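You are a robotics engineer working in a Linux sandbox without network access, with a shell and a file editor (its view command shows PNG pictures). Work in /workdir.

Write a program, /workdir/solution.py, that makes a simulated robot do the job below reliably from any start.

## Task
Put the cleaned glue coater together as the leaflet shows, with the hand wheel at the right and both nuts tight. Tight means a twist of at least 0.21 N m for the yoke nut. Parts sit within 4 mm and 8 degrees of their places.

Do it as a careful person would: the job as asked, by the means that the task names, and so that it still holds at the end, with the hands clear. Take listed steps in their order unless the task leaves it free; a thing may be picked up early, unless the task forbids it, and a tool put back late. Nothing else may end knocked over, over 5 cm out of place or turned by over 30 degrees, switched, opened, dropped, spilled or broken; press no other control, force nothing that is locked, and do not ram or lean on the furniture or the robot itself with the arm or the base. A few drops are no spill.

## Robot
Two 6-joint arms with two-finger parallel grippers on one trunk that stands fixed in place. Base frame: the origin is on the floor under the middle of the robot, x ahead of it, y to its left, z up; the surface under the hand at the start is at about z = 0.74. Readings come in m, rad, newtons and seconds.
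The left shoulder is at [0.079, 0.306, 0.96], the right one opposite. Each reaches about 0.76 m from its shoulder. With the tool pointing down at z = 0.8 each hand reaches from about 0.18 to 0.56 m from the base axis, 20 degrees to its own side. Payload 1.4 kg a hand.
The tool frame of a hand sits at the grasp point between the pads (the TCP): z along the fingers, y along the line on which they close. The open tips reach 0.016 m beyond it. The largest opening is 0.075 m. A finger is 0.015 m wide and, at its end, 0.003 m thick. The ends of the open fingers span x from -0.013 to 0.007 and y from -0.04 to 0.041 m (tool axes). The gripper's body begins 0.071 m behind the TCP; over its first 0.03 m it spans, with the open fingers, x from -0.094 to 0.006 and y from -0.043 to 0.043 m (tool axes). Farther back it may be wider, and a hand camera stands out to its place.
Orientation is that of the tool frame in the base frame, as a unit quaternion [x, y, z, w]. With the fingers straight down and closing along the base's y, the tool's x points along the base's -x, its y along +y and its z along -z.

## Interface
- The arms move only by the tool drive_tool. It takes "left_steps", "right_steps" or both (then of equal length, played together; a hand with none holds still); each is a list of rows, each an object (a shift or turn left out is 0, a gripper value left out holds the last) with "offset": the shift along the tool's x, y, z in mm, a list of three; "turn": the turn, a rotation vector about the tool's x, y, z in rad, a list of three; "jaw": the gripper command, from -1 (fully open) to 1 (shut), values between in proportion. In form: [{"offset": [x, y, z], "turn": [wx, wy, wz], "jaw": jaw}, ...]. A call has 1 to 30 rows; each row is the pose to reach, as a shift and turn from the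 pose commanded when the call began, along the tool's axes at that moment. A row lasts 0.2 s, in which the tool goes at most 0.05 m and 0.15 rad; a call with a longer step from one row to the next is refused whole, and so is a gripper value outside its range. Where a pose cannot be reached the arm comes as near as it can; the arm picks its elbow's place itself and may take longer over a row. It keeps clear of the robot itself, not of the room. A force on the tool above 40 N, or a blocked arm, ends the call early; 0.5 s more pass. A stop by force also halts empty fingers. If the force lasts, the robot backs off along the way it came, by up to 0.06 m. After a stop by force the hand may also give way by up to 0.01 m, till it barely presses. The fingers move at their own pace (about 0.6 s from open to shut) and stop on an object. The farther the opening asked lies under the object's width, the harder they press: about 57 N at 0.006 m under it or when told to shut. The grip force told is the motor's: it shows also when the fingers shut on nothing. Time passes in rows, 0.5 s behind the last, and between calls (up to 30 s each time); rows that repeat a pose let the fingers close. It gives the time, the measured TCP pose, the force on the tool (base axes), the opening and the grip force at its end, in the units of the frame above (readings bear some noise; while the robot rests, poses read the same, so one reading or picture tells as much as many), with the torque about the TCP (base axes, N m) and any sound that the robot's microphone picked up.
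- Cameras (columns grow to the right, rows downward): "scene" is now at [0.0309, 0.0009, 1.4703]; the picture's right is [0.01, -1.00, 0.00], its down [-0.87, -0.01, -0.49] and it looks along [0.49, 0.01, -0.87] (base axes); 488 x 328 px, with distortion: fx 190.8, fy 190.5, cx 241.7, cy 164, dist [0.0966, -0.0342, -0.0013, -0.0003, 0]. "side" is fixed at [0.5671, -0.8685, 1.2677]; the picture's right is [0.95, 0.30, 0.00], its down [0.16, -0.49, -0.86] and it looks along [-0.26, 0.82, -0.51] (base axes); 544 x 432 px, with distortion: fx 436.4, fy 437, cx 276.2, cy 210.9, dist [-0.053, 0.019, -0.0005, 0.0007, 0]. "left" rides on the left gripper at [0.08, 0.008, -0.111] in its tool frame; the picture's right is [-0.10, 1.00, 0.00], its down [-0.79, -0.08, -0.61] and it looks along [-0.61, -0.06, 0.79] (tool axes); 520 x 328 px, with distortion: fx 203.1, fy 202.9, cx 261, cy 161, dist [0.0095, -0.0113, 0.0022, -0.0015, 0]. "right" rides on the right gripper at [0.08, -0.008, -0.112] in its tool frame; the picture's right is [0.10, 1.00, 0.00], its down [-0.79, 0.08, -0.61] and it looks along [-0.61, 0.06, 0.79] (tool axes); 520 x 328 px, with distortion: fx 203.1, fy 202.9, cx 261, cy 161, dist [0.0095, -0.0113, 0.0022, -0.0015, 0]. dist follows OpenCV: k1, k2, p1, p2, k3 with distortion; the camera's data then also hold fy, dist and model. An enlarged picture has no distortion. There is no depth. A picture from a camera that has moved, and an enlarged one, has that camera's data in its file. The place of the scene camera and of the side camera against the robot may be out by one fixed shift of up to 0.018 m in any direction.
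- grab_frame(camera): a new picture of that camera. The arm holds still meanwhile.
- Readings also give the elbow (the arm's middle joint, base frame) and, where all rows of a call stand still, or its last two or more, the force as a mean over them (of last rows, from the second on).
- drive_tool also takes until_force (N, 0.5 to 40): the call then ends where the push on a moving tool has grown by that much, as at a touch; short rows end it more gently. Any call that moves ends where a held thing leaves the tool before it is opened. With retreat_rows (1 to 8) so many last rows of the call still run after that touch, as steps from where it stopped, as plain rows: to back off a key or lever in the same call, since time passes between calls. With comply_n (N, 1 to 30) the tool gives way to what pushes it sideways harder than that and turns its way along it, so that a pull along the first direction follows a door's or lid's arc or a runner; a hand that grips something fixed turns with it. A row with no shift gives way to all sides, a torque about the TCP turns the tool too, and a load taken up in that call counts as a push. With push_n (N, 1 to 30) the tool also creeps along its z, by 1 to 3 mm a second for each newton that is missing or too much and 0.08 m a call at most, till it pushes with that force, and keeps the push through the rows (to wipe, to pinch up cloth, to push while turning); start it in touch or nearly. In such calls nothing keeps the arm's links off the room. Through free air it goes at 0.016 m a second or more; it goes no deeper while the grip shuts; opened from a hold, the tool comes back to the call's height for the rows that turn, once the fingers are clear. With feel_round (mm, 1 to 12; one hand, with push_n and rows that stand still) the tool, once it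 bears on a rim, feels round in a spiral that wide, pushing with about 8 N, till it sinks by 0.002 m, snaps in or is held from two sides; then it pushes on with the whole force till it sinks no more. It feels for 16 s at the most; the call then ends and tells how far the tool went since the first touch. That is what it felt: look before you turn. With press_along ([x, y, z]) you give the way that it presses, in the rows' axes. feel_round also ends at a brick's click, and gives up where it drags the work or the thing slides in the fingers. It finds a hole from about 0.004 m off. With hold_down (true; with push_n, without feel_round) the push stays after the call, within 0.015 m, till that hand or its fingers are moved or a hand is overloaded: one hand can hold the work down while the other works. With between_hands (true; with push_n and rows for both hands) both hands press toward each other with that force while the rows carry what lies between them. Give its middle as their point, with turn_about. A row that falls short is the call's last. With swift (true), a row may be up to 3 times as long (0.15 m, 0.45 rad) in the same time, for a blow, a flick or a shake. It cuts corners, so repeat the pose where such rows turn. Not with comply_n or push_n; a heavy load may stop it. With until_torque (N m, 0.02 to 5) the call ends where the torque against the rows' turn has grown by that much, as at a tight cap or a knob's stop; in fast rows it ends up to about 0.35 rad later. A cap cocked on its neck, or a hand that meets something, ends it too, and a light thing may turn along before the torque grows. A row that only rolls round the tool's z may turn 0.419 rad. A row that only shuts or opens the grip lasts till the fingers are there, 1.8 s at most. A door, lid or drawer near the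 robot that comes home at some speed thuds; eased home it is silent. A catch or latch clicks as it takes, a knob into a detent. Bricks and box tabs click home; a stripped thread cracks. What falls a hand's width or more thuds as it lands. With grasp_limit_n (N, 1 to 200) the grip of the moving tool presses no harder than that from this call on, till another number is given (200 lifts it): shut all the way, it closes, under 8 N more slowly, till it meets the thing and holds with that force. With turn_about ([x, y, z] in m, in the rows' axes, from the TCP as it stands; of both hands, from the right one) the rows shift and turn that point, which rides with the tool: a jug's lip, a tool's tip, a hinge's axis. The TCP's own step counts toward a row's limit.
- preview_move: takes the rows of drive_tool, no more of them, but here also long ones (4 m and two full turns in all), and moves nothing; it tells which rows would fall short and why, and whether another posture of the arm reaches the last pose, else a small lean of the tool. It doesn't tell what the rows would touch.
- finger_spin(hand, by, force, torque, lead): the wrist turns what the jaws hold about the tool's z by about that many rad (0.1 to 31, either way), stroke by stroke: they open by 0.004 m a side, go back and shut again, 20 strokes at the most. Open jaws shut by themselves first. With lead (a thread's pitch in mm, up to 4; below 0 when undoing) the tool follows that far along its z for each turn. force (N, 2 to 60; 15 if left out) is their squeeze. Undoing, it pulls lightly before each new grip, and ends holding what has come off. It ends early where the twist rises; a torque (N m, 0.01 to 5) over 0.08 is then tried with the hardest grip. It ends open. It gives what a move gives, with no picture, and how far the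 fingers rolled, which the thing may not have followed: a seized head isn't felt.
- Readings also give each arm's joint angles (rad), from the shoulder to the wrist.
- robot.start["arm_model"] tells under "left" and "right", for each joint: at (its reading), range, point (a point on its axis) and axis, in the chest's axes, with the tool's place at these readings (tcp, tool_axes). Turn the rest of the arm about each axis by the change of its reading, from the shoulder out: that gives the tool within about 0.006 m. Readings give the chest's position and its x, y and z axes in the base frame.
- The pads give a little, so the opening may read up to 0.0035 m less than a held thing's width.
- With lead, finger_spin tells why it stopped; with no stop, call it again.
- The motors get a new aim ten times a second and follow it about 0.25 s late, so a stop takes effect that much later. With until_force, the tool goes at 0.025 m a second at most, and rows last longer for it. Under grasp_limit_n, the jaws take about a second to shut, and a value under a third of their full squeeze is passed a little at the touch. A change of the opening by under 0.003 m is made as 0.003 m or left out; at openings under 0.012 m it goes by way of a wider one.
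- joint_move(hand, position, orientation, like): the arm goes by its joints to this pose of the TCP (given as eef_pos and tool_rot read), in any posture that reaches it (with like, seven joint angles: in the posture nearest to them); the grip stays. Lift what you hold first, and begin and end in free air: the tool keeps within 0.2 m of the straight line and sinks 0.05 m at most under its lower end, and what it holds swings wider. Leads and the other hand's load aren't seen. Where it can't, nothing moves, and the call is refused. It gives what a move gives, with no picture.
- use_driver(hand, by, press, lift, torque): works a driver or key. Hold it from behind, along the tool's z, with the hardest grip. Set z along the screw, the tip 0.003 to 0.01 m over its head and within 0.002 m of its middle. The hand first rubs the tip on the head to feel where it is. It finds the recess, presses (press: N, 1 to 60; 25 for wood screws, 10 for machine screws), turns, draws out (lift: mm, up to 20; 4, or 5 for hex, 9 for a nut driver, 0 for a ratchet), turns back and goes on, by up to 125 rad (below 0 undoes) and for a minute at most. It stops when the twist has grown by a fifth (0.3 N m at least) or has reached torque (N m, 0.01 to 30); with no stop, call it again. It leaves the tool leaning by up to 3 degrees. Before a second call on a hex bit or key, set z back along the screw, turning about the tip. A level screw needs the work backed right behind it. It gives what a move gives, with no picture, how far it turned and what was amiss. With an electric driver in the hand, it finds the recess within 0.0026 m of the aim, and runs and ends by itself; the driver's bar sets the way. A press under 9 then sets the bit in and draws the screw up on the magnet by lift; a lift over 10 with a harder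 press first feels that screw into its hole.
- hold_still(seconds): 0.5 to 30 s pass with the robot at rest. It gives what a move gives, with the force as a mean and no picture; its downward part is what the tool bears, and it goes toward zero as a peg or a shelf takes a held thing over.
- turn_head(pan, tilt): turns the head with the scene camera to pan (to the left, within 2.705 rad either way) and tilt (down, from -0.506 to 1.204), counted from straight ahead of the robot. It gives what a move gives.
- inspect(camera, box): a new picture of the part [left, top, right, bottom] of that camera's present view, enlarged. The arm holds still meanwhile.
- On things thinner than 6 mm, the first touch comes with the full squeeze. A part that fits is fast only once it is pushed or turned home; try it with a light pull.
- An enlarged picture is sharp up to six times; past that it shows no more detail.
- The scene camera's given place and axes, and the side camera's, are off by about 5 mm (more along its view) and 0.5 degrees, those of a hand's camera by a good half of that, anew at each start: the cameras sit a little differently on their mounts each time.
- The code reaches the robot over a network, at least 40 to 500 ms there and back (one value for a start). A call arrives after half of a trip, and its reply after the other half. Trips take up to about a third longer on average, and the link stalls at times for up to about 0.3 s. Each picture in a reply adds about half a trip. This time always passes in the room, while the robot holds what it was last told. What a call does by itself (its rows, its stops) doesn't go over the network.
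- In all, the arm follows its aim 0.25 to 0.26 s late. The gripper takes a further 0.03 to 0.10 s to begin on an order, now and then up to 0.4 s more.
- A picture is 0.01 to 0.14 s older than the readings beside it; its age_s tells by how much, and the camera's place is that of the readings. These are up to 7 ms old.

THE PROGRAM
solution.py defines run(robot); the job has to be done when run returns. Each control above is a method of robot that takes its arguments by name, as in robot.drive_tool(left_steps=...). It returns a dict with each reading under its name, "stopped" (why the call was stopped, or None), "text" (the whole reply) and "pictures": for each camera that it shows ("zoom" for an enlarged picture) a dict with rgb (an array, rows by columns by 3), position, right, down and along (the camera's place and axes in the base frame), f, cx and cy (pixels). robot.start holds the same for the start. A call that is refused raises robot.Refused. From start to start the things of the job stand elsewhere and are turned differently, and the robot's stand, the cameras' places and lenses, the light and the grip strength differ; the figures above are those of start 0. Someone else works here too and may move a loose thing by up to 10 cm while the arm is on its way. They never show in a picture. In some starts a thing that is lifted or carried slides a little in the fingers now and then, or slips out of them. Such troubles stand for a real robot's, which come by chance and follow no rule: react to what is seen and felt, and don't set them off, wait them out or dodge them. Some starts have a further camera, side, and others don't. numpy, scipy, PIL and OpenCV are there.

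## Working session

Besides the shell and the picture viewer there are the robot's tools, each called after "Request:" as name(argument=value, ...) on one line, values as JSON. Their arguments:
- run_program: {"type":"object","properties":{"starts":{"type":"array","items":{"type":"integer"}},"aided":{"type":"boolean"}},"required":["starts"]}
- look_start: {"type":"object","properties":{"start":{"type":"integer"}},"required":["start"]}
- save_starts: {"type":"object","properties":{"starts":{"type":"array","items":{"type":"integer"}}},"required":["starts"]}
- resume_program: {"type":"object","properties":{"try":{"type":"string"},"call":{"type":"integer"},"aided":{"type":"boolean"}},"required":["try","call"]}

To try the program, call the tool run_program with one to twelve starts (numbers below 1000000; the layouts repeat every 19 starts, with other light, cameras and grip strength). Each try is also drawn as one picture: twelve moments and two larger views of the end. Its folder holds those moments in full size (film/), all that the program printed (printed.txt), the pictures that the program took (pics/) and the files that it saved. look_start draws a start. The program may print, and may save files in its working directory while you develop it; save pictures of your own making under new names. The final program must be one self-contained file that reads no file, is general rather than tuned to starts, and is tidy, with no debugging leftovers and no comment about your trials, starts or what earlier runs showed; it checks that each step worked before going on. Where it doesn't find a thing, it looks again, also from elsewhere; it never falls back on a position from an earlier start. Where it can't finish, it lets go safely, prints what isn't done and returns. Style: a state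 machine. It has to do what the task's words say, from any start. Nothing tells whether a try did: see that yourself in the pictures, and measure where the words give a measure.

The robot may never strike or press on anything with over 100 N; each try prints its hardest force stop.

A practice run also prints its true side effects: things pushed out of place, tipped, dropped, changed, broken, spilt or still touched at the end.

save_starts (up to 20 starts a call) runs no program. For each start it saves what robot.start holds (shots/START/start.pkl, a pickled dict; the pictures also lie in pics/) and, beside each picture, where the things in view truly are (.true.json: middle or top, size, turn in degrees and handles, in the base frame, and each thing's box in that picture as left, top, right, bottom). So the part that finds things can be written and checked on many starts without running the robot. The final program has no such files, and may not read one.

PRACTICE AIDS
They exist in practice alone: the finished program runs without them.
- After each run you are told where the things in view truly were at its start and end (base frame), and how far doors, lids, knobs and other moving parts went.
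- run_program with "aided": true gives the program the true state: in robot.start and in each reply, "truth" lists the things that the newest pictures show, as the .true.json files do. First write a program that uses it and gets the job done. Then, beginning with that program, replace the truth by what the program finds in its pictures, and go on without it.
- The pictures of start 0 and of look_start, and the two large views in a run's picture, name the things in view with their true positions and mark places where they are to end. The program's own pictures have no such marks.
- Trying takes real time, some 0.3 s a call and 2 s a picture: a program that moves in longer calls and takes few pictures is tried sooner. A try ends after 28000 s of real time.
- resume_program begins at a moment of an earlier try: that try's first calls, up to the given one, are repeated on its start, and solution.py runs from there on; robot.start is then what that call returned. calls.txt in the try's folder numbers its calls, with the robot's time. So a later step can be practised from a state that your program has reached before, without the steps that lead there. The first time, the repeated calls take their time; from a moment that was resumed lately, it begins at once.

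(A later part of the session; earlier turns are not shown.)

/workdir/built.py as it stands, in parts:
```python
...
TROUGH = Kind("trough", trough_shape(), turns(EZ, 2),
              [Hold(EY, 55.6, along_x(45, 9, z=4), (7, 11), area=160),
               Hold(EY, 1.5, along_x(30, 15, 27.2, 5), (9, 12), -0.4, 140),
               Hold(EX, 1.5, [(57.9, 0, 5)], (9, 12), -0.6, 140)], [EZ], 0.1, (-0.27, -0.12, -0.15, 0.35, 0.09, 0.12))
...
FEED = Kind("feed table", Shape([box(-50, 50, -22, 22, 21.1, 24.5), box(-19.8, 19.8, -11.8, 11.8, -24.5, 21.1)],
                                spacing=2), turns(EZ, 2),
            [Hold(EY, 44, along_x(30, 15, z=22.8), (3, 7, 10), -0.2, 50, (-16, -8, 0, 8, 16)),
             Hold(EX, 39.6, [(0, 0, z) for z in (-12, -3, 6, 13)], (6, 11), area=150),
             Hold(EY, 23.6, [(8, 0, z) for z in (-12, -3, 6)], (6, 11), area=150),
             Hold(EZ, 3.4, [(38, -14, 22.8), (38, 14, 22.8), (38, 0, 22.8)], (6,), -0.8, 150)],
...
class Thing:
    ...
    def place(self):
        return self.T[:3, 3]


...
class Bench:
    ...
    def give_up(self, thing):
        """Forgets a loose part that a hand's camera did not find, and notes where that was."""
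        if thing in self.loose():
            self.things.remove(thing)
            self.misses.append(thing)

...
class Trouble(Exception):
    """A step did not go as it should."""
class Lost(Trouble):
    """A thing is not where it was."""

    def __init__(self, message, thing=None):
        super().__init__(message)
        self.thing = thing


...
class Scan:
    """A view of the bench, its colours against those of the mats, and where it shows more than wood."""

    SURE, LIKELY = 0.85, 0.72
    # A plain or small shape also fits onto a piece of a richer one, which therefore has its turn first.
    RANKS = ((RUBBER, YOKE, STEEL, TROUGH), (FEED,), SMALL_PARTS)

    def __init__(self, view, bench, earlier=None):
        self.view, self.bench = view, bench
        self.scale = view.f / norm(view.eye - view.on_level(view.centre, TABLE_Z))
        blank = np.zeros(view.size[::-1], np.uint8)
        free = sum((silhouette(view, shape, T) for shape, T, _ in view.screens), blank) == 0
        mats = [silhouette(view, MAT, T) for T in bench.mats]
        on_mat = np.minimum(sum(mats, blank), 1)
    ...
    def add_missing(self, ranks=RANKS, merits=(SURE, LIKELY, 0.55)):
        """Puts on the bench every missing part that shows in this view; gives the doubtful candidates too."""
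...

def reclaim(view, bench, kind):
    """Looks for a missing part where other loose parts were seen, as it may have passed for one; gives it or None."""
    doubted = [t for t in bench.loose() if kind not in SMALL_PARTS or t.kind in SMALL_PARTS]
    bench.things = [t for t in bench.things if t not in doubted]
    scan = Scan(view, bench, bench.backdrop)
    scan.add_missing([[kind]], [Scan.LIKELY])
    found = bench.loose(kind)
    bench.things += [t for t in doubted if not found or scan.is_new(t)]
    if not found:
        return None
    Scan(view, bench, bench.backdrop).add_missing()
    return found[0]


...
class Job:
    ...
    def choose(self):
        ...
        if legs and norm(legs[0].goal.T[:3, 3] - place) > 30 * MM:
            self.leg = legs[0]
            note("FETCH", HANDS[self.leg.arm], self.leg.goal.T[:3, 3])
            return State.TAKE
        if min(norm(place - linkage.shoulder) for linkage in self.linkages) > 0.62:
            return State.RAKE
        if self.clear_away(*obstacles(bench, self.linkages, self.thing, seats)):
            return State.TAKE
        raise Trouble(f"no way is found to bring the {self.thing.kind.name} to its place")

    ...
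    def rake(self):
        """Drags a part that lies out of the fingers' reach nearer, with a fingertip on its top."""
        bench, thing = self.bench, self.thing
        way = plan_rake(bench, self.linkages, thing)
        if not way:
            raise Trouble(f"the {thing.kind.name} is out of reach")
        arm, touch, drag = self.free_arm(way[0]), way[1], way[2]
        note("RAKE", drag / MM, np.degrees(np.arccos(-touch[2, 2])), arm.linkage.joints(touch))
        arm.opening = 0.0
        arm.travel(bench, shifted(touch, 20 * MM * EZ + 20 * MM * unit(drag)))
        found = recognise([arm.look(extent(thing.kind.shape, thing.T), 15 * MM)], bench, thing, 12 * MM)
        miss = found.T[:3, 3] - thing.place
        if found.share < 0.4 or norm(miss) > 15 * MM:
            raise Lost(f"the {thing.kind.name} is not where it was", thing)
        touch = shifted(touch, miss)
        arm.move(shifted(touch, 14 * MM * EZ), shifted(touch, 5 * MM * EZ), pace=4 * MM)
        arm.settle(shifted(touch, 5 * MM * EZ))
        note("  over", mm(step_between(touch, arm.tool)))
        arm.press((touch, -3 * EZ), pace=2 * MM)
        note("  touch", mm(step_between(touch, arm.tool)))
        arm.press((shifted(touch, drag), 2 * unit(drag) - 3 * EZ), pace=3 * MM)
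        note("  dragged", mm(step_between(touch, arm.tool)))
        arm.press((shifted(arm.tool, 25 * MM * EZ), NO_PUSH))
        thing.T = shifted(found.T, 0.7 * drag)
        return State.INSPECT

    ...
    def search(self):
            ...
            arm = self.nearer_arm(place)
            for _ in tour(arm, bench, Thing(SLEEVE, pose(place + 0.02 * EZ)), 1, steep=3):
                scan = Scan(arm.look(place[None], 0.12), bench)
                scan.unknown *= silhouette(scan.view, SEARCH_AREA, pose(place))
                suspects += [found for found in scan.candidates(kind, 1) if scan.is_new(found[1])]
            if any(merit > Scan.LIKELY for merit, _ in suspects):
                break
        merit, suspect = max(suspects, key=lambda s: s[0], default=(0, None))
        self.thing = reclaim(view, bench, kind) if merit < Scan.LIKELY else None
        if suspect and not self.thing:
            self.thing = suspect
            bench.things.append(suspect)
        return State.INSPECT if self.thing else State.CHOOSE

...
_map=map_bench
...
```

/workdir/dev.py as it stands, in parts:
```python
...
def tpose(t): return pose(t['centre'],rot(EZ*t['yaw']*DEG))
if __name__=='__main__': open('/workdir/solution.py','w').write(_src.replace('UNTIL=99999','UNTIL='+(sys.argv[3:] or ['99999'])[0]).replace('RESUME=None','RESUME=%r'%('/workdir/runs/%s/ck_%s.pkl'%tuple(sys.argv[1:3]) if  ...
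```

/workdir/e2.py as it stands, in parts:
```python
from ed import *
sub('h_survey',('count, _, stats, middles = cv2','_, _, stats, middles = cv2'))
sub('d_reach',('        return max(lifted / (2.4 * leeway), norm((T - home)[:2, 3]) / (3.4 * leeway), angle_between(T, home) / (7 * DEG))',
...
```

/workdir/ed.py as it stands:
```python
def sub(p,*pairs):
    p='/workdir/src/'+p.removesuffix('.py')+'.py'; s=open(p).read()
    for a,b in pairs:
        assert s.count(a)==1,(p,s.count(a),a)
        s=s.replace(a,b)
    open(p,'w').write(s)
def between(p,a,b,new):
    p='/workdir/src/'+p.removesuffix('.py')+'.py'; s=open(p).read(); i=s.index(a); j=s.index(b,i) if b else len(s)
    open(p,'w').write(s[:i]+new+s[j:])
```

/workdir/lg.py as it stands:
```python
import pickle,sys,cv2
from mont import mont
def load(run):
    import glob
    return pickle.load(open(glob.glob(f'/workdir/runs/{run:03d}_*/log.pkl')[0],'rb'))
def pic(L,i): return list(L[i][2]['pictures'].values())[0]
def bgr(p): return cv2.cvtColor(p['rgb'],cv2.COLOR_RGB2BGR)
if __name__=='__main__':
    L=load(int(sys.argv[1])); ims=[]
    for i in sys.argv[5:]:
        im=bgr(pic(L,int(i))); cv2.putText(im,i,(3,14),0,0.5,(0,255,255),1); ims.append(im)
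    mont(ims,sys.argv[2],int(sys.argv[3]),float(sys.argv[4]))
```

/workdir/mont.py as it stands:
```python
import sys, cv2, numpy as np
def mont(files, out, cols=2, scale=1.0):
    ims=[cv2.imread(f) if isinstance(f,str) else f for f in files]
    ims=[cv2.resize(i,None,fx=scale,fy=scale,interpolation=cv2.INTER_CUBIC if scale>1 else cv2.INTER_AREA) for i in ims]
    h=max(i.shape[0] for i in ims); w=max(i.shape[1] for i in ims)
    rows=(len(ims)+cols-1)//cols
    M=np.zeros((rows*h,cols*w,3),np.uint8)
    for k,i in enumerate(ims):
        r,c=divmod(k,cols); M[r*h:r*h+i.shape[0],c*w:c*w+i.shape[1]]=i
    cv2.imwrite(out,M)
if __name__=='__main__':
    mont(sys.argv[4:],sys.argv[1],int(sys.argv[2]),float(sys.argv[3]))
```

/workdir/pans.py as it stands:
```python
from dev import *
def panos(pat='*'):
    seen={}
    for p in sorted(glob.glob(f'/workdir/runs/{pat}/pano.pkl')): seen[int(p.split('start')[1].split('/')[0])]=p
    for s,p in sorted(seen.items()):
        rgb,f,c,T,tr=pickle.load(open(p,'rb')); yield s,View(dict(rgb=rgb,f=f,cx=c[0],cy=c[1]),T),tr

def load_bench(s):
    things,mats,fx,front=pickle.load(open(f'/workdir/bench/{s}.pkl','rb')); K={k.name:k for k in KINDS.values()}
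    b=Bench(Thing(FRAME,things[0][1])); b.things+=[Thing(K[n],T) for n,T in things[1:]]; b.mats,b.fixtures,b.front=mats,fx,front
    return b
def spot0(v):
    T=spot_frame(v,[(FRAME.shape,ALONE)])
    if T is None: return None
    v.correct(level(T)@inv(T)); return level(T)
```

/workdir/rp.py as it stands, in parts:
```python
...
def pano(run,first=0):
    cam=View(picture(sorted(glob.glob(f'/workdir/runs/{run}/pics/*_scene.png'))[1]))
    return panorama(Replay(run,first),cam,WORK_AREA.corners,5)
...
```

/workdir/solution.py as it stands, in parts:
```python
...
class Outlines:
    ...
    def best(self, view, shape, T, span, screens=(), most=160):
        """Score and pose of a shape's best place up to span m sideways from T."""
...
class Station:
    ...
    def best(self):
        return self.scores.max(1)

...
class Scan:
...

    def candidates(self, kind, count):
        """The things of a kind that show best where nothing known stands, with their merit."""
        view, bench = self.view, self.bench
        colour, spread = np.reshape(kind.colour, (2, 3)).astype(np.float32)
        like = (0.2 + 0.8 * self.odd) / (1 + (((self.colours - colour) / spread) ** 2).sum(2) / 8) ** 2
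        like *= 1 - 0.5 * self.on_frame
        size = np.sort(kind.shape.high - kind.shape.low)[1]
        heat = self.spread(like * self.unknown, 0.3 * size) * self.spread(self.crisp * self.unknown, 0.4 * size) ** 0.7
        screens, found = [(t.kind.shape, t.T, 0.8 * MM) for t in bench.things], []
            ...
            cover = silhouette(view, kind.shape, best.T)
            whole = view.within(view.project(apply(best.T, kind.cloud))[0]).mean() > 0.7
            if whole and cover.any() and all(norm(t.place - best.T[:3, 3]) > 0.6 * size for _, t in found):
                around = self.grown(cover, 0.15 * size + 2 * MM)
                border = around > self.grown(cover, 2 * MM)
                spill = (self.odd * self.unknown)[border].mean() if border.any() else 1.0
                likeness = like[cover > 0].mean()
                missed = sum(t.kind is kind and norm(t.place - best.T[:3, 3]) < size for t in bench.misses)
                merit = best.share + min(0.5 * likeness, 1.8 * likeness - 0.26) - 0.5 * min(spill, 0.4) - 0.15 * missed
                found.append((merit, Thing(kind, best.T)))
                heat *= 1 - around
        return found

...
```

```bash
cd /workdir; python3 - <<'E'
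from ed import *
sub('h_survey',
('''                merit = best.share + min(0.5 * likeness, 1.8 * likeness - 0.26) - 0.5 * min(spill, 0.4) - 0.15 * missed
''','''                by_colour = min(0.5 * likeness, 1.8 * likeness - 0.26, 0.3)
                merit = best.share + by_colour - 0.5 * min(spill, 0.4) - 0.15 * missed
'''))
E
python3 dev.py; sed -i 's/RANKS = ((RUBBER, YOKE, STEEL, TROUGH), (FEED,), SMALL_PARTS)/RANKS = ((FEED,), (RUBBER, YOKE, STEEL, TROUGH), SMALL_PARTS)/; s/^UNTIL=99999/UNTIL=16/' solution.py; sed -i 's/^    def candidates(self, kind, count):/    def candidates(self, kind, count):\n        if kind is FEED and not self.bench.stands: self.SURE = 0.8/' solution.py; grep -n "RANKS =\|^UNTIL" solution.py
```

```text
2305:    RANKS = ((FEED,), (RUBBER, YOKE, STEEL, TROUGH), SMALL_PARTS)
3251:UNTIL=16
```

Request:
run_program(starts=[132], aided=true)

```text
start 132: the program ran to its end; ended at 276 s after 142 calls; force stops 0; side effects: none; picture: runs/041_start132/film.png
truly, at the start (base frame, m): coater frame middle [0.556, 0.047, 0.814], turned -99.0 degrees; glue trough middle [0.371, 0.407, 0.76], turned 38.0 degrees; feed table middle [0.371, 0.203, 0.773], turned -100.0 degrees; steel roller middle [0.476, 0.354, 0.777], turned -90.0 degrees; rubber roller middle [0.556, 0.365, 0.777], turned -90.0 degrees; yoke middle [0.63, 0.355, 0.761], turned -90.0 degrees; lower bearing middle [0.517, -0.394, 0.755], turned -128.0 degrees; middle bearing middle [0.473, -0.202, 0.77], turned -174.0 degrees; upper bearing middle [0.368, -0.175, 0.761], turned -98.0 degrees; spring sleeve middle [0.339, -0.399, 0.75], turned -92.0 degrees; lower bearing middle [0.534, -0.098, 0.757], turned -82.0 degrees; middle bearing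 middle [0.43, -0.201, 0.77], turned -146.0 degrees; upper bearing middle [0.492, -0.251, 0.761], turned 147.0 degrees; spring sleeve middle [0.507, -0.298, 0.759], turned -138.0 degrees; yoke nut middle [0.601, -0.232, 0.757], turned 117.0 degrees; yoke nut middle [0.611, -0.356, 0.757], turned -125.0 degrees
truly, at the end (base frame, m): coater frame middle [0.377, 0.048, 0.814], turned -98.0 degrees; glue trough middle [0.371, 0.407, 0.76], turned 38.0 degrees; feed table middle [0.371, 0.203, 0.773], turned -100.0 degrees; steel roller middle [0.476, 0.354, 0.777], turned -90.0 degrees; rubber roller middle [0.556, 0.365, 0.777], turned -90.0 degrees; yoke middle [0.63, 0.355, 0.761], turned -90.0 degrees; lower bearing middle [0.517, -0.394, 0.755], turned -128.0 degrees; middle bearing middle [0.473, -0.202, 0.77], turned -174.0 degrees; upper bearing middle [0.368, -0.175, 0.761], turned -98.0 degrees; spring sleeve middle [0.339, -0.399, 0.75], turned -92.0 degrees; lower bearing middle [0.534, -0.098, 0.757], turned -82.0 degrees; middle bearing middle [0.43, -0.201, 0.77], turned -146.0 degrees; upper bearing middle [0.492, -0.251, 0.761], turned 147.0 degrees; spring sleeve middle [0.507, -0.298, 0.759], turned -138.0 degrees; yoke nut middle [0.601, -0.232, 0.757], turned 117.0 degrees; yoke nut middle [0.611, -0.356, 0.757], turned -125.0 degrees
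choose: no trough is in sight
choose: no way is found to bring the trough to its place
choose: no way is found to bring the trough to its place
crash
```

```bash
cd /workdir; grep -v "calibrate\|  pull" runs/041_start132/notes.txt | cut -c1-150 | grep -v "candidate \(sleeve\|middle\|upper\|nut\|lower\)"
```

```text
0 STATE SURVEY
21 spot frame 0.74 [0.585 0.025 0.763] -99.21
21 mat 0.75 [ 0.529 -0.252  0.741] -0.13
21 mat 0.67 [0.52  0.337 0.738] -0.44
21   candidate feed table 0.94 0.84 0.63 0.43 [0.373 0.371 0.776]
21 found feed table 0.94 [0.373 0.371 0.776]
21   candidate rubber roller 0.91 0.71 0.68 0.19 [0.57  0.346 0.777]
21   candidate yoke 1.1 0.86 0.73 0.12 [0.643 0.336 0.761]
21   candidate steel roller 0.97 0.72 0.65 0.1 [0.49  0.347 0.776]
21   candidate trough 0.23 0.38 0.18 0.76 [0.545 0.357 0.76 ]
21   candidate trough 0.11 0.32 0.14 0.8 [0.544 0.322 0.76 ]
21   candidate trough 0.12 0.14 0.16 0.1 [ 0.537 -0.306  0.76 ]
21   candidate trough 0.2 0.4 0.07 0.15 [ 0.324 -0.157  0.751]
21 found yoke 1.1 [0.643 0.336 0.761]
21 found steel roller 0.97 [0.49  0.347 0.776]
21 found rubber roller 0.91 [0.57  0.346 0.777]
21   candidate trough 0.24 0.23 0.2 0.19 [ 0.444 -0.207  0.76 ]
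21   candidate trough 0.49 0.37 0.26 0.01 [0.403 0.197 0.76 ]
21   candidate trough 0.13 0.15 0.16 0.1 [ 0.537 -0.306  0.76 ]
21   candidate trough 0.88 0.68 0.65 0.2 [0.386 0.389 0.76 ]
21   candidate trough 0.2 0.27 0.15 0.15 [ 0.39  -0.238  0.76 ]
21   candidate trough 0.11 0.31 0.09 0.19 [0.368 0.264 0.763]
21   candidate trough 0.26 0.19 0.22 0.08 [ 0.469 -0.224  0.76 ]
21   candidate trough 0.36 0.41 0.14 0.1 [ 0.601 -0.124  0.762]
21 found sleeve 1.08 [ 0.347 -0.418  0.75 ]
21 found sleeve 1.08 [ 0.517 -0.317  0.759]
21 found upper bearing 0.9 [ 0.378 -0.193  0.761]
21 found lower bearing 0.89 [ 0.527 -0.415  0.754]
21 found nut 0.88 [ 0.612 -0.252  0.757]
21 found nut 0.85 [ 0.622 -0.377  0.757]
21 found upper bearing 0.84 [ 0.502 -0.27   0.761]
21 found lower bearing 0.7 [ 0.546 -0.117  0.757]
21 found middle bearing 0.62 [ 0.483 -0.221  0.77 ]
21 found middle bearing 0.61 [ 0.44  -0.219  0.77 ]
21 STATE CALIBRATE
68 follow frame 0.74 [ 0.1 -0.   0.1 -0.  -0.1  0. ]
68 STATE MAKE_ROOM
68 STATE PULL
68 PULL [0.585 0.025 0.74 ] [0.395 0.025 0.74 ] ('left', np.float64(0.049), array([ 0.   , -0.058,  0.034]))
70 take frame 0.72 [ 3.2  1.4  1.6 -0.1 -0.5  0.3]
74   settled [ 1.3 -1.3  1.4 -0.3 -0.3 -0.1]
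75   gap 49.0 49.0
100 find frame 0.73 [ 5.2  0.2 -0.9 -0.1 -0.   0.1]
101    TRUE [0.395 0.046 0.74 ] -98.0 0 believed [0.405 0.027 0.739] -98.47
101 STATE MAKE_ROOM
101 STATE CHOOSE
101 TROUBLE no trough is in sight
101 STATE RECOVER
103 STATE CHOOSE
103 STATE SEARCH
119 follow frame 0.76 [ 1.   0.7  0.5  0.  -0.  -0.1]
119   candidate trough 0.54 0.42 0.24 0.01 [0.391 0.186 0.761]
119   candidate trough 0.89 0.68 0.65 0.19 [0.386 0.389 0.76 ]
119   candidate trough 0.54 0.43 0.24 0.01 [0.391 0.186 0.761]
119   candidate trough 0.88 0.68 0.66 0.19 [0.386 0.389 0.76 ]
119   candidate trough 0.55 0.44 0.24 0.01 [0.391 0.187 0.76 ]
119   candidate trough 0.88 0.68 0.66 0.19 [0.386 0.389 0.76 ]
119 found trough 0.55 [0.391 0.187 0.76 ]
119 STATE CHOOSE
119 STATE INSPECT
124 recognise trough 0.52 1000.63 [-11.5  -8.   34.2   4.9  39.3   0.9]
124 STATE CHOOSE
124 TROUBLE no way is found to bring the trough to its place
124 STATE RECOVER
126 STATE CHOOSE
126 STATE SEARCH
142 follow frame 0.75 [ 1.1  0.7  0.4 -0.  -0.  -0.2]
142 STATE CHOOSE
142 TROUBLE no way is found to bring the trough to its place
142 STATE RECOVER
142 Traceback (most recent call last):
  File "solution.py", line 3258, in run
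    job.run(state)
    ~~~~~~~^^^^^^^
  File "solution.py", line 2776, in run
    checkpoint(self, state)
    ~~~~~~~~~~^^^^^^^^^^^^^
  File "solution.py", line 3247, in checkpoint
    if LOG['states']>UNTIL: raise KeyError('until')
                            ^^^^^^^^^^^^^^^^^^^^^^^
KeyError: 'until'
```

```bash
cd /workdir; sed -n 1,260p src/e_plan.py
```

```text
# ---------------------------------------------------------------- choosing grips

STAND_OFF = 55 * MM
LIFT = 30 * MM
LEG_COST = 1.6
STROKE_OPENING = 46 * MM
STROKE_STEP = 7.5 * DEG


def ease(slack):
    """Worth of a posture with so much slack in its tightest joint."""
    return np.where(slack > 0.04, -4 * np.maximum(0.28 - slack, 0), -np.inf)


def roominess(apart, above):
    """Worth of so much room to other things and to the ground."""
    worth = -np.maximum(9 * MM - apart, 0) / (6 * MM) - np.maximum(4.5 * MM - above, 0) / (4 * MM)
    worth -= np.maximum(2 * MM - apart, 0) / (1 * MM)
    return np.where((apart > 0.6 * MM) & (above > 2.4 * MM), worth, -np.inf)


def outlook(tools):
    """Worth of the hand camera's view, which should come from above."""
    down = tools[:, 2, :3] @ unit((0.08, 0, -0.111))
    return -1.8 * np.maximum(0.72 - down, 0)


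class Station:
    """A pose of a part, and what each grip of each arm is worth there.

    scores (arm, look-alike pose, grip) start from the reach alone and fall as
    they are checked against the things around.
    """

    def __init__(self, bench, linkages, kind, T, cloud, grips=None):
        self.bench, self.linkages, self.kind, self.T, self.cloud = bench, linkages, kind, T, cloud
        self.grips = grips or kind.grips
        self.lift = LIFT
        if kind is not FRAME and bench.in_frame(T):
            self.lift = max(bench.frame.place[2] + (STUD_TOP + 12) * MM - kind.lowest(T), LIFT)
        self.poses = T @ kind.alike
        self.scores = np.full((len(linkages), len(kind.alike), len(self.grips.G)), -np.inf, np.float32)
        self.checked = np.zeros(self.scores.shape, bool)
        alike, grip = np.nonzero(self._off_the_ground())
        tools = self.poses[alike] @ self.grips.G[grip]
        for arm, linkage in enumerate(linkages):
            slack, live = np.full(len(tools), np.inf), np.arange(len(tools))
            for move in self.moves():
                slack[live] = np.minimum(slack[live], linkage.slack(linkage.joints(move(tools[live]))))
                live = live[slack[live] > 0]
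            self.scores[arm, alike, grip] = ease(slack) + outlook(tools)

    def moves(self):
        return (lambda T: T, lambda T: backed(T, STAND_OFF), lambda T: shifted(T, self.lift * EZ))

    def _off_the_ground(self):
        up = np.einsum("sj,njk->snk", self.poses[:, 2], self.grips.G)
        fingers = (up[..., :3] @ (FINGER_CORNERS * (1, 0, 1)).T
                   - np.abs(up[..., 1:2]) * (FINGER_CORNERS[:, 1] + self.grips.opening[:, None] / 2))
        lowest = up[..., 3] + np.minimum(fingers.min(2), (up[..., :3] @ PALM_CORNERS.T).min(2))
        return lowest > self.bench.ground(self.T[None, :3, 3], -40 * MM)[0] + 2 * MM

    def best(self):
        return self.scores.max(1)

    def tool(self, arm, grip):
        alike = self.scores[arm, :, grip].argmax()
        return self.poses[alike] @ self.grips.G[grip]

    def check(self, arm, grips):
        """Checks each grip's best look-alike pose; tells whether the first was checked before."""
        alike = self.scores[arm][:, grips].argmax(0)
        fresh = ~self.checked[arm, alike, grips] & np.isfinite(self.scores[arm, alike, grips])
        alike, chosen = alike[fresh], grips[fresh]
        if len(chosen):
            self.scores[arm, alike, chosen] += self.room(arm, self.poses[alike] @ self.grips.G[chosen], chosen)
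            self.checked[arm, alike, chosen] = True
        return not fresh[0]

    def _along(self, arm, ways, gaps):
        """Worth of the least room over several poses of each candidate."""
        worth = np.zeros(len(gaps))
        for tools in ways:
            live = np.isfinite(worth)
            if live.any():
                room = self.bench.clearance(self.linkages[arm], tools[live], gaps[live], self.cloud)
                worth[live] = np.minimum(worth[live], roominess(*room))
        return worth

    def room(self, arm, tools, grips):
        ways = [tools, backed(tools, 20 * MM), backed(tools, STAND_OFF)]
        ways += [shifted(tools, h * EZ) for h in np.arange(self.lift, 10 * MM, -25 * MM)]
        return self._along(arm, ways, self.grips.opening[grips])


class SeatStation(Station):
    """A seat in the frame; the part may be let go some way above it."""

    def __init__(self, bench, linkages, seat, cloud):
        self.seat = seat
        self.drop = {}
        super().__init__(bench, linkages, seat.kind, bench.frame.T @ seat.at, cloud)

    def moves(self):
        seat = self.seat
        return (lambda T: shifted(T, seat.clear * EZ), lambda T: shifted(T, seat.drops[-1] * EZ),
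                lambda T: backed(shifted(T, seat.drops[-1] * EZ), STAND_OFF))

    def _off_the_ground(self):
        return np.ones(self.scores.shape[1:], bool)

    def room(self, arm, tools, grips):
        seat, width = self.seat, self.grips.width[grips]
        heights = np.arange(seat.drops[-1], seat.clear + 10 * MM, 15 * MM)
        way_down = self._along(arm, [shifted(tools, h * EZ) for h in heights], width)
        worth = np.full((len(seat.drops), len(tools)), -np.inf)
        live = np.isfinite(way_down)
        for k, drop in reversed(list(enumerate(seat.drops))):
            low = shifted(tools[live], drop * EZ)
            room = self._along(arm, [backed(low, b) for b in (0, 20 * MM, STAND_OFF)], width[live] + seat.spare)
            room[self.linkages[arm].slack(self.linkages[arm].joints(low)) < 0.04] = -np.inf
            worth[k, live] = np.minimum(room, way_down[live]) - 0.5 * (k / len(seat.drops)) ** 2
            worth[k] -= 1.2 * bool(drop and seat.outward)
            live &= np.isfinite(worth[k])
        for tool, k in zip(tools, worth.argmax(0)):
            self.drop[tool.round(5).tobytes()] = seat.drops[k]
        return worth.max(0)

    def drop_for(self, tool):
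        return self.drop[tool.round(5).tobytes()]


class Leg:
    """One carry: an arm takes a part at one station and leaves it at the next."""

    def __init__(self, arm, grip, start, goal):
        self.arm, self.grip, self.start, self.goal = arm, grip, start, goal
        self.take, self.leave = start.tool(arm, grip), goal.tool(arm, grip)
        self.width, self.opening = start.grips.width[grip], start.grips.opening[grip]

    def shun(self, bench):
        """Makes this grip, and those like it, worth less from now on."""
        kind, grips = self.start.kind, self.start.grips
        alike = np.einsum("nij,ij->n", grips.G[:, :3, :3], grips.G[self.grip, :3, :3]) > 1 + 2 * np.cos(22 * DEG)
        handicap = bench.handicaps.setdefault(kind, np.zeros((len(HANDS), len(grips.G)), np.float32))
        handicap[self.arm, alike & (grips.width == self.width)] += 0.7


def chain(start, goals, rests, count, floor=-np.inf):
    """The best way from start to one of the goals in so many legs, and its worth."""
    worth = start.grips.worth.astype(np.float32)
    layers = [[start]] + [rests] * (count - 1) + [goals]
    tables = {id(layer): np.array([s.best().ravel() for s in layer]) for layer in layers}
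    each = np.tile(worth, len(start.linkages)) - np.ravel(start.bench.handicaps.get(start.kind, 0))
    for _ in range(400):
        values, holds = [np.zeros(1, np.float32)], []
        for before, after in zip(layers, layers[1:]):
            live = np.isfinite(values[-1])
            holds.append((values[-1][live, None] + tables[id(before)][live]).max(0, initial=-np.inf) + each)
            values.append((holds[-1] + tables[id(after)]).max(1) - LEG_COST)
        at, total = int(values[-1].argmax()), float(values[-1].max())
        if not total > floor:
            break
        legs, sound = [], True
        for k in reversed(range(count)):
            options = holds[k] + tables[id(layers[k + 1])][at]
            choice = int(options.argmax())
            arm, grip = divmod(choice, len(worth))
            came = int((values[k] + tables[id(layers[k])][:, choice]).argmax())
            rivals = options.reshape(-1, len(worth))[arm]
            batch = np.argsort(-rivals, kind="stable")[:min(60, np.isfinite(rivals).sum())]
            ends = ((layers[k], came), (layers[k + 1], at))
            legs.insert(0, Leg(arm, grip, *(layer[i] for layer, i in ends)))
            for layer, i in ends:
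                sound &= layer[i].check(arm, batch)
                tables[id(layer)][i] = layer[i].best().ravel()
            at = came
        if sound:
            return legs, total
    return None, -np.inf


def free_spots(bench, thing, others, count=9):
    """Level places, clear of the other points, where a part can be set down and gripped anew."""
    x, y = np.meshgrid(np.arange(0.22, 0.58, 0.02), np.arange(-0.5, 0.64, 0.02))
    spots = np.c_[x.ravel(), y.ravel(), 0 * x.ravel()]
    size = min(thing.kind.shape.radius, 0.035)
    height = bench.ground(spots, size + 10 * MM)
    level = height == bench.ground(spots, -size - 10 * MM)
    spots[:, 2] = height
    room = cKDTree(others[::4, :2]).query(spots[:, :2])[0] - size
    merit = np.where(level & (room > 0.025) & (bench.inside(spots) > 0.04), np.minimum(room, 0.08), -np.inf)
    merit -= 0.15 * np.hypot(spots[:, 0] - 0.36, spots[:, 1] - bench.frame.place[1])
    chosen = []
    while len(chosen) < count and np.isfinite(merit.max()):
        chosen.append(spots[merit.argmax()])
        merit[np.linalg.norm(spots - chosen[-1], axis=1) < 0.09] = -np.inf
    return chosen


def rest_poses(bench, thing, reserved=()):
    """Poses in which a part can lie at the free spots."""
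    others = np.vstack([bench.cloud([thing]), np.reshape(reserved, (-1, 3))])
    kind, cloud, spots = thing.kind, cKDTree(others[::3]), free_spots(bench, thing, others)
    poses = []
    for T, spot in itertools.product(kind.stances[::2], spots):
        T = shifted(T, spot - kind.lowest(T) * EZ)
        points = apply(T, kind.cloud[::8])
        if (np.all(bench.ground(points, 6 * MM) <= spot[2]) and bench.inside(points).min() > -0.02
                and cloud.query(points)[0].min() > 15 * MM):
            poses.append(T)
    return poses


def plan(bench, linkages, thing, seats):
    """The legs that bring a part into one of the seats, or None."""
    cloud = bench.cloud([thing])
    start = Station(bench, linkages, thing.kind, thing.T, cloud)
    goals = [SeatStation(bench, linkages, seat, cloud) for seat in seats]
    legs, worth = chain(start, goals, [], 1)
    rests = None
    for count in (2, 3):
        if worth < -count * LEG_COST - 1.0:
            if rests is None:
                rests = [Station(bench, linkages, thing.kind, T, cloud) for T in rest_poses(bench, thing)]
            if rests:
                other, other_worth = chain(start, goals, rests, count, worth)
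                if other:
                    legs, worth = other, other_worth
    return legs, worth


def obstacles(bench, linkages, thing, seats):
    """The loose parts without which there would be a way to bring a part to a seat, and the room that it needs."""
    others = [t for t in bench.loose() if t is not thing]
    bare = copy.copy(bench)
    bare.things = [t for t in bench.things if t not in others]
    needed = [np.zeros((0, 3))]
    for leg in plan(bare, linkages, thing, seats)[0] or ():
        tools = np.array([backed(T, by) for T in (leg.take, leg.leave) for by in (0, STAND_OFF)])
        needed += [gripper_corners(tools, leg.opening).reshape(-1, 3), apply(leg.goal.T, thing.kind.cloud)]
    needed = np.vstack(needed)
    tree = cKDTree(needed)
    gaps = [tree.query(t.cloud)[0].min() for t in others]
    return [others[k] for k in np.argsort(gaps) if gaps[k] < 0.05], needed[needed[:, 2] < TABLE_Z + 0.08]


def plan_aside(bench, linkages, thing, reserved):
    """The leg that takes a part to a free spot, or None."""
    cloud = bench.cloud([thing])
    rests = [Station(bench, linkages, thing.kind, T, cloud) for T in rest_poses(bench, thing, reserved)]
    return chain(Station(bench, linkages, thing.kind, thing.T, cloud), rests, [], 1)[0] if rests else None


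def plan_fetch(bench, linkages, thing):
    """The leg that takes a small part, gripped from any side as if it were an upright drum, to a free spot; or None."""
    points = thing.cloud
    middle = (points.min(0) + points.max(0)) / 2
```

```bash
cd /workdir; python3 - <<'E'
from ed import *
sub('j_job',
('''raise Trouble(f"no way is found to bring the {self.thing.kind.name} to its place")''','''raise Lost(f"no way is found to bring the {self.thing.kind.name} to its place", self.thing)'''),
('''raise Trouble(f"the {thing.kind.name} is out of reach")''','''raise Lost(f"the {thing.kind.name} is out of reach", thing)'''))
sub('f_arm',('''    """A thing is not where it was."""''','''    """A thing is not where it was, or may not be what it seemed."""'''))
sub('d_reach',('''"""Forgets a loose part that a hand's camera did not find, and notes where that was."""''','''"""Forgets a loose part that a hand could not find or get at, and notes where that was."""'''))
E
ls runs/041_start132/ck*; python3 dev.py 041_start132 124 18
```

```text
runs/041_start132/ck_0.pkl
runs/041_start132/ck_101.pkl
runs/041_start132/ck_103.pkl
runs/041_start132/ck_119.pkl
runs/041_start132/ck_124.pkl
runs/041_start132/ck_126.pkl
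runs/041_start132/ck_142.pkl
runs/041_start132/ck_21.pkl
runs/041_start132/ck_68.pkl
```

Request:
resume_program(try="041_start132", call=124, aided=true)

```text
start 132: the program ran to its end; ended at 639 s after 154 calls; force stops 0; side effects: coater low0 is still touched; picture: runs/042_start132/film.png
truly, at the start (base frame, m): coater frame middle [0.556, 0.047, 0.814], turned -99.0 degrees; glue trough middle [0.371, 0.407, 0.76], turned 38.0 degrees; feed table middle [0.371, 0.203, 0.773], turned -100.0 degrees; steel roller middle [0.476, 0.354, 0.777], turned -90.0 degrees; rubber roller middle [0.556, 0.365, 0.777], turned -90.0 degrees; yoke middle [0.63, 0.355, 0.761], turned -90.0 degrees; lower bearing middle [0.517, -0.394, 0.755], turned -128.0 degrees; middle bearing middle [0.473, -0.202, 0.77], turned -174.0 degrees; upper bearing middle [0.368, -0.175, 0.761], turned -98.0 degrees; spring sleeve middle [0.339, -0.399, 0.75], turned -92.0 degrees; lower bearing middle [0.534, -0.098, 0.757], turned -82.0 degrees; middle bearing middle [0.43, -0.201, 0.77], turned -146.0 degrees; upper bearing middle [0.492, -0.251, 0.761], turned 147.0 degrees; spring sleeve middle [0.507, -0.298, 0.759], turned -138.0 degrees; yoke nut middle [0.601, -0.232, 0.757], turned 117.0 degrees; yoke nut middle [0.611, -0.356, 0.757], turned -125.0 degrees
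truly, at the end (base frame, m): coater frame middle [0.377, 0.048, 0.814], turned -98.0 degrees; glue trough middle [0.396, 0.044, 0.765], turned -98.0 degrees; feed table middle [0.371, 0.203, 0.773], turned -100.0 degrees; steel roller middle [0.476, 0.354, 0.777], turned -90.0 degrees; rubber roller middle [0.556, 0.365, 0.777], turned -90.0 degrees; yoke middle [0.63, 0.355, 0.761], turned -90.0 degrees; lower bearing middle [0.517, -0.393, 0.779], turned -128.0 degrees; middle bearing middle [0.473, -0.202, 0.77], turned -174.0 degrees; upper bearing middle [0.368, -0.175, 0.761], turned -98.0 degrees; spring sleeve middle [0.339, -0.399, 0.75], turned -92.0 degrees; lower bearing middle [0.534, -0.098, 0.757], turned -82.0 degrees; middle bearing middle [0.43, -0.201, 0.77], turned -146.0 degrees; upper bearing middle [0.492, -0.251, 0.761], turned 147.0 degrees; spring sleeve middle [0.507, -0.298, 0.759], turned -138.0 degrees; yoke nut middle [0.601, -0.232, 0.757], turned 117.0 degrees; yoke nut middle [0.611, -0.356, 0.757], turned -125.0 degrees
choose: no way is found to bring the trough to its place
inspect: the trough is not where it was
crash
```

```bash
cd /workdir; grep -v "calibrate\|  pull" runs/042_start132/notes.txt | cut -c1-150 | grep -v "candidate \(sleeve\|middle\|upper\|nut\|lower\)" | head -70
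```

```text
124 STATE RECOVER
126 STATE CHOOSE
126 STATE SEARCH
142 follow frame 0.76 [ 1.   0.7  0.5  0.  -0.  -0.1]
142 STATE CHOOSE
142 TROUBLE no way is found to bring the trough to its place
142 STATE RECOVER
142 STATE CHOOSE
142 STATE SEARCH
157 follow frame 0.76 [ 1.   0.7  0.5  0.  -0.  -0.1]
157   candidate trough 0.39 0.42 0.24 0.01 [0.391 0.187 0.76 ]
157   candidate trough 0.88 0.68 0.65 0.2 [0.386 0.389 0.76 ]
157   candidate trough 0.39 0.43 0.24 0.01 [0.391 0.186 0.761]
157   candidate trough 0.88 0.68 0.65 0.2 [0.386 0.389 0.76 ]
157   candidate trough 0.4 0.43 0.24 0.01 [0.391 0.187 0.76 ]
157   candidate trough 0.88 0.68 0.65 0.2 [0.386 0.389 0.76 ]
160   candidate trough 0.25 0.29 0.12 0.01 [ 0.59  -0.121  0.761]
160   candidate trough 0.31 0.41 0.1 0.01 [ 0.474 -0.121  0.76 ]
160   candidate trough 0.36 0.58 0.02 0.0 [0.403 0.101 0.764]
160   candidate trough 0.26 0.44 0.05 0.02 [ 0.472 -0.024  0.755]
162   candidate trough 0.28 0.49 0.03 0.0 [0.342 0.12  0.769]
162   candidate trough 0.11 0.4 0.02 0.14 [0.341 0.005 0.765]
166   candidate trough 0.2 0.44 0.01 0.0 [ 0.4   -0.007  0.765]
166   candidate trough 0.23 0.49 0.01 0.02 [ 0.377 -0.045  0.765]
166   candidate trough 0.04 0.26 0.03 0.04 [ 0.436 -0.002  0.765]
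166   candidate trough 0.27 0.46 0.04 0.01 [ 0.335 -0.126  0.75 ]
170   candidate trough 0.46 0.32 0.3 0.02 [0.281 0.177 0.751]
170   candidate trough 0.25 0.38 0.18 0.09 [0.375 0.191 0.76 ]
170   candidate trough 0.11 0.47 0.01 0.23 [0.366 0.06  0.765]
170   candidate trough 0.39 0.67 0.01 0.06 [0.408 0.041 0.766]
174   candidate trough 0.17 0.3 0.07 0.0 [ 0.339 -0.141  0.76 ]
174   candidate trough 0.25 0.39 0.07 0.0 [ 0.335 -0.214  0.756]
174   candidate trough 0.15 0.04 0.23 0.01 [ 0.509 -0.262  0.76 ]
174   candidate trough 0.06 0.05 0.15 0.0 [ 0.552 -0.305  0.76 ]
176   candidate trough -0.03 0.02 0.12 0.01 [ 0.618 -0.189  0.76 ]
176   candidate trough 0.23 0.24 0.14 0.0 [ 0.659 -0.174  0.76 ]
176   candidate trough 0.58 0.31 0.59 0.04 [ 0.808 -0.102  0.758]
176   candidate trough 0.08 0.18 0.09 0.0 [ 0.727 -0.279  0.758]
180   candidate trough 0.76 0.64 0.37 0.13 [0.384 0.391 0.76 ]
180   candidate trough 0.45 0.38 0.19 0.03 [0.324 0.276 0.76 ]
180   candidate trough 0.07 0.1 0.13 0.01 [0.479 0.195 0.76 ]
180   candidate trough 0.21 0.06 0.34 0.03 [0.503 0.339 0.76 ]
182   candidate trough 0.53 0.46 0.43 0.3 [0.824 0.254 0.751]
182   candidate trough 0.19 0.36 0.09 0.16 [0.565 0.349 0.76 ]
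182   candidate trough 0.73 0.5 0.49 0.03 [0.782 0.234 0.751]
182   candidate trough 0.23 0.38 0.15 0.31 [0.704 0.24  0.76 ]
182 STATE INSPECT
186 recognise trough 0.33 361.66 [-117.6  -69.1   -0.7   -0.6    6.4   -1.9]
186 TROUBLE the trough is not where it was
186 STATE RECOVER
189 STATE CHOOSE
189 STATE SEARCH
205 follow frame 0.75 [ 1.   0.7  0.4 -0.  -0.  -0.2]
205   candidate trough 0.39 0.43 0.24 0.01 [0.391 0.187 0.76 ]
205   candidate trough 0.89 0.68 0.65 0.19 [0.386 0.389 0.76 ]
205   candidate trough 0.39 0.43 0.24 0.01 [0.391 0.186 0.761]
205   candidate trough 0.89 0.68 0.66 0.18 [0.386 0.389 0.76 ]
205   candidate trough 0.4 0.44 0.24 0.01 [0.391 0.187 0.76 ]
205   candidate trough 0.89 0.68 0.66 0.18 [0.386 0.389 0.76 ]
208   candidate trough 0.26 0.3 0.14 0.05 [ 0.623 -0.125  0.76 ]
208   candidate trough 0.28 0.39 0.09 0.02 [ 0.459 -0.119  0.762]
208   candidate trough 0.35 0.57 0.03 0.0 [0.404 0.101 0.764]
208   candidate trough 0.27 0.31 0.12 0.01 [ 0.585 -0.12   0.761]
210   candidate trough 0.11 0.4 0.02 0.14 [0.341 0.004 0.765]
210   candidate trough 0.27 0.49 0.03 0.01 [0.342 0.12  0.769]
214   candidate trough 0.15 0.36 0.03 0.04 [ 0.438 -0.002  0.765]
214   candidate trough 0.11 0.38 0.01 0.05 [ 0.378 -0.045  0.771]
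214   candidate trough 0.26 0.46 0.04 0.01 [ 0.335 -0.126  0.75 ]
214   candidate trough 0.16 0.33 0.05 0.0 [ 0.499 -0.073  0.758]
218   candidate trough 0.45 0.33 0.32 0.08 [0.281 0.153 0.752]
```

```bash
cd /workdir; python3 - <<'E'
from ed import *
sub('h_survey',
('def reclaim(view, bench, kind):','def reclaim(view, bench, kind, least):'),
('''    """Looks for a missing part where other loose parts were seen, as it may have passed for one; gives it or None."""''',
'''    """Looks for a missing part where other loose parts were seen, as it may have passed for one of them.

    Gives the part if it shows with more than the least merit, or else None.
    """'''),
('scan.add_missing([[kind]], [Scan.LIKELY])','scan.add_missing([[kind]], [least])'))
sub('j_job',
('reclaim(view, bench, kind) if merit < Scan.LIKELY else None','reclaim(view, bench, kind, max(merit, Scan.LIKELY))'))
E
python3 -c "import dev"; cat > rc.py <<'E'
from rp import *
import dev
v=pano('040_start132'); F=spot0(v); good=Scan.RANKS
Scan.add_missing.__defaults__=(((FEED,),good[0],good[2]),(0.8,0.72,0.55)); Scan.SURE=0.8
b=dev._map(v,F); print([(t.kind.name,t.place.round(2)) for t in b.things if t.kind in (FEED,TROUGH)],len(b.things))
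Scan.add_missing.__defaults__=(good,(0.85,0.72,0.55)); Scan.SURE=0.85
b.things=[t for t in b.things if t.kind is not TROUGH]
print(reclaim(v,b,TROUGH,0.95),len(b.things))
print(reclaim(v,b,TROUGH,0.73).place); print([(t.kind.name,t.place.round(2)) for t in b.things if t.kind in (FEED,TROUGH)],len(b.things))
E
python3 rc.py; (OMP_NUM_THREADS=1 python3 det2.py 0 '*' > v/d0.txt 2>&1 &  sleep 2; OMP_NUM_THREADS=1 python3 det2.py 1 '*' > v/d1.txt 2>&1; wait); cat v/d0.txt v/d1.txt | sort -n | sed 's/np.float64//g' | grep -v "16 mats 2 \[\] \[\]"; cat v/d0.txt v/d1.txt | wc -l
```

```text
[('feed table', array([0.37, 0.37, 0.78]))] 15
None 15
[0.386 0.39  0.759]
[('trough', array([0.39, 0.39, 0.76])), ('feed table', array([0.38, 0.19, 0.77]))] 16
Still running in the background as job /tmp/bash_jobs.1000/e1b77be75113 (pid 15047).bash: 15061 Killed                     OMP_NUM_THREADS=1 python3 det2.py 1 '*' > v/d1.txt 2>&1
```

```bash
cd /workdir; cat v/d0.txt v/d1.txt | sort -n | sed 's/np.float64//g' | grep -v "16 mats 2 \[\] \[\]"; wc -l v/d0.txt v/d1.txt; free -m
```

```text
1 16 mats 2 [('middle bearing', (0.62)), ('middle bearing', (0.6))] []
11 16 mats 2 [('middle bearing', (0.63))] []
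21 16 mats 2 [('middle bearing', (0.63))] []
27 16 mats 2 [] ['middle bearing 13 at [0.563, -0.468, 0.75] tilt 90']
29 16 mats 2 [] ['spring sleeve 12 at [0.533, -0.402, 0.747] tilt 90']
33 16 mats 2 [] ['spring sleeve 10 at [0.597, -0.4, 0.75] tilt 0']
36 16 mats 2 [('middle bearing', (0.63))] []
46 16 mats 2 [] ['middle bearing 13 at [0.563, -0.468, 0.75] tilt 90']
51 16 mats 2 [('middle bearing', (0.59)), ('middle bearing', (0.57))] []
54 16 mats 2 [('lower bearing', (0.67))] []
60 16 mats 2 [('middle bearing', (0.64))] []
67 16 mats 2 [] ['spring sleeve 13 at [0.533, -0.402, 0.747] tilt 90']
71 16 mats 2 [] ['glue trough 10 at [0.392, 0.521, 0.758] tilt 11', 'spring sleeve 11 at [0.597, -0.4, 0.75] tilt 0']
84 16 mats 2 [('lower bearing', (0.65))] []
94 16 mats 2 [('middle bearing', (0.65)), ('middle bearing', (0.58))] []
105 16 mats 2 [('middle bearing', (0.62))] []
112 16 mats 2 [('lower bearing', (0.65)), ('middle bearing', (0.58)), ('middle bearing', (0.57))] []
132 16 mats 2 [('middle bearing', (0.61)), ('middle bearing', (0.61))] []
132 16 mats 2 [('middle bearing', (0.62)), ('middle bearing', (0.61))] []
  34 v/d0.txt
  28 v/d1.txt
  62 total
               total        used        free      shared  buff/cache   available
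Mem:            3984         519        2646          13        1086        3465
Swap:              0           0           0
```

```bash
cd /workdir; python3 final.py && rm -rf src_043 && cp -r src src_043 && cp solution.py src_043/final.txt && python3 -c "import solution" && diff src_038/final.txt solution.py
```

```text
once: ['__call__', '__len__', 'choose', 'finish', 'make_room', 'rake', 'recover', 'screw', 'set_down']
attr never read: []
3120 lines
531c531
< LARGE_PARTS, SMALL_PARTS = (RUBBER, YOKE, STEEL, TROUGH, FEED), (SLEEVE, MIDDLE, UPPER, NUT, LOWER)
---
> SMALL_PARTS = (SLEEVE, MIDDLE, UPPER, NUT, LOWER)
1083c1083
<         """Forgets a loose part that a hand's camera did not find, and notes where that was."""
---
>         """Forgets a loose part that a hand could not find or get at, and notes where that was."""
1551c1551
<     """A thing is not where it was."""
---
>     """A thing is not where it was, or may not be what it seemed."""
2294c2294,2296
<     SURE = 0.85
---
>     SURE, LIKELY = 0.85, 0.72
>     # A plain or small shape also fits onto a piece of a richer one, which therefore has its turn first.
>     RANKS = ((RUBBER, YOKE, STEEL, TROUGH), (FEED,), SMALL_PARTS)
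2407c2409,2410
<                 merit = best.share + min(0.5 * likeness, 1.8 * likeness - 0.26) - 0.5 * min(spill, 0.4) - 0.15 * missed
---
>                 by_colour = min(0.5 * likeness, 1.8 * likeness - 0.26, 0.3)
>                 merit = best.share + by_colour - 0.5 * min(spill, 0.4) - 0.15 * missed
2412c2415
<     def add_missing(self):
---
>     def add_missing(self, ranks=RANKS, merits=(SURE, LIKELY, 0.55)):
2415,2416c2418,2419
<         for kinds in (LARGE_PARTS, SMALL_PARTS):
<             for least in (self.SURE, 0.72, 0.55):
---
>         for kinds in ranks:
>             for least in merits:
2491a2495,2511
> def reclaim(view, bench, kind, least):
>     """Looks for a missing part where other loose parts were seen, as it may have passed for one of them.
> 
>     Gives the part if it shows with more than the least merit, or else None.
>     """
>     doubted = [t for t in bench.loose() if kind not in SMALL_PARTS or t.kind in SMALL_PARTS]
>     bench.things = [t for t in bench.things if t not in doubted]
>     scan = Scan(view, bench, bench.backdrop)
>     scan.add_missing([[kind]], [least])
>     found = bench.loose(kind)
>     bench.things += [t for t in doubted if not found or scan.is_new(t)]
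>     if not found:
>         return None
>     Scan(view, bench, bench.backdrop).add_missing()
>     return found[0]
> 
> 
2871c2891
<         raise Trouble(f"no way is found to bring the {self.thing.kind.name} to its place")
---
>         raise Lost(f"no way is found to bring the {self.thing.kind.name} to its place", self.thing)
2892c2912
<             raise Trouble(f"the {thing.kind.name} is out of reach")
---
>             raise Lost(f"the {thing.kind.name} is out of reach", thing)
3069c3089
<             if any(merit > 0.72 for merit, _ in suspects):
---
>             if any(merit > Scan.LIKELY for merit, _ in suspects):
3071,3075c3091,3096
<         if not suspects:
<             return State.CHOOSE
<         self.thing = max(suspects, key=lambda s: s[0])[1]
<         bench.things.append(self.thing)
<         return State.INSPECT
---
>         merit, suspect = max(suspects, key=lambda s: s[0], default=(0, None))
>         self.thing = reclaim(view, bench, kind, max(merit, Scan.LIKELY))
>         if suspect and not self.thing:
>             self.thing = suspect
>             bench.things.append(suspect)
>         return State.INSPECT if self.thing else State.CHOOSE
```

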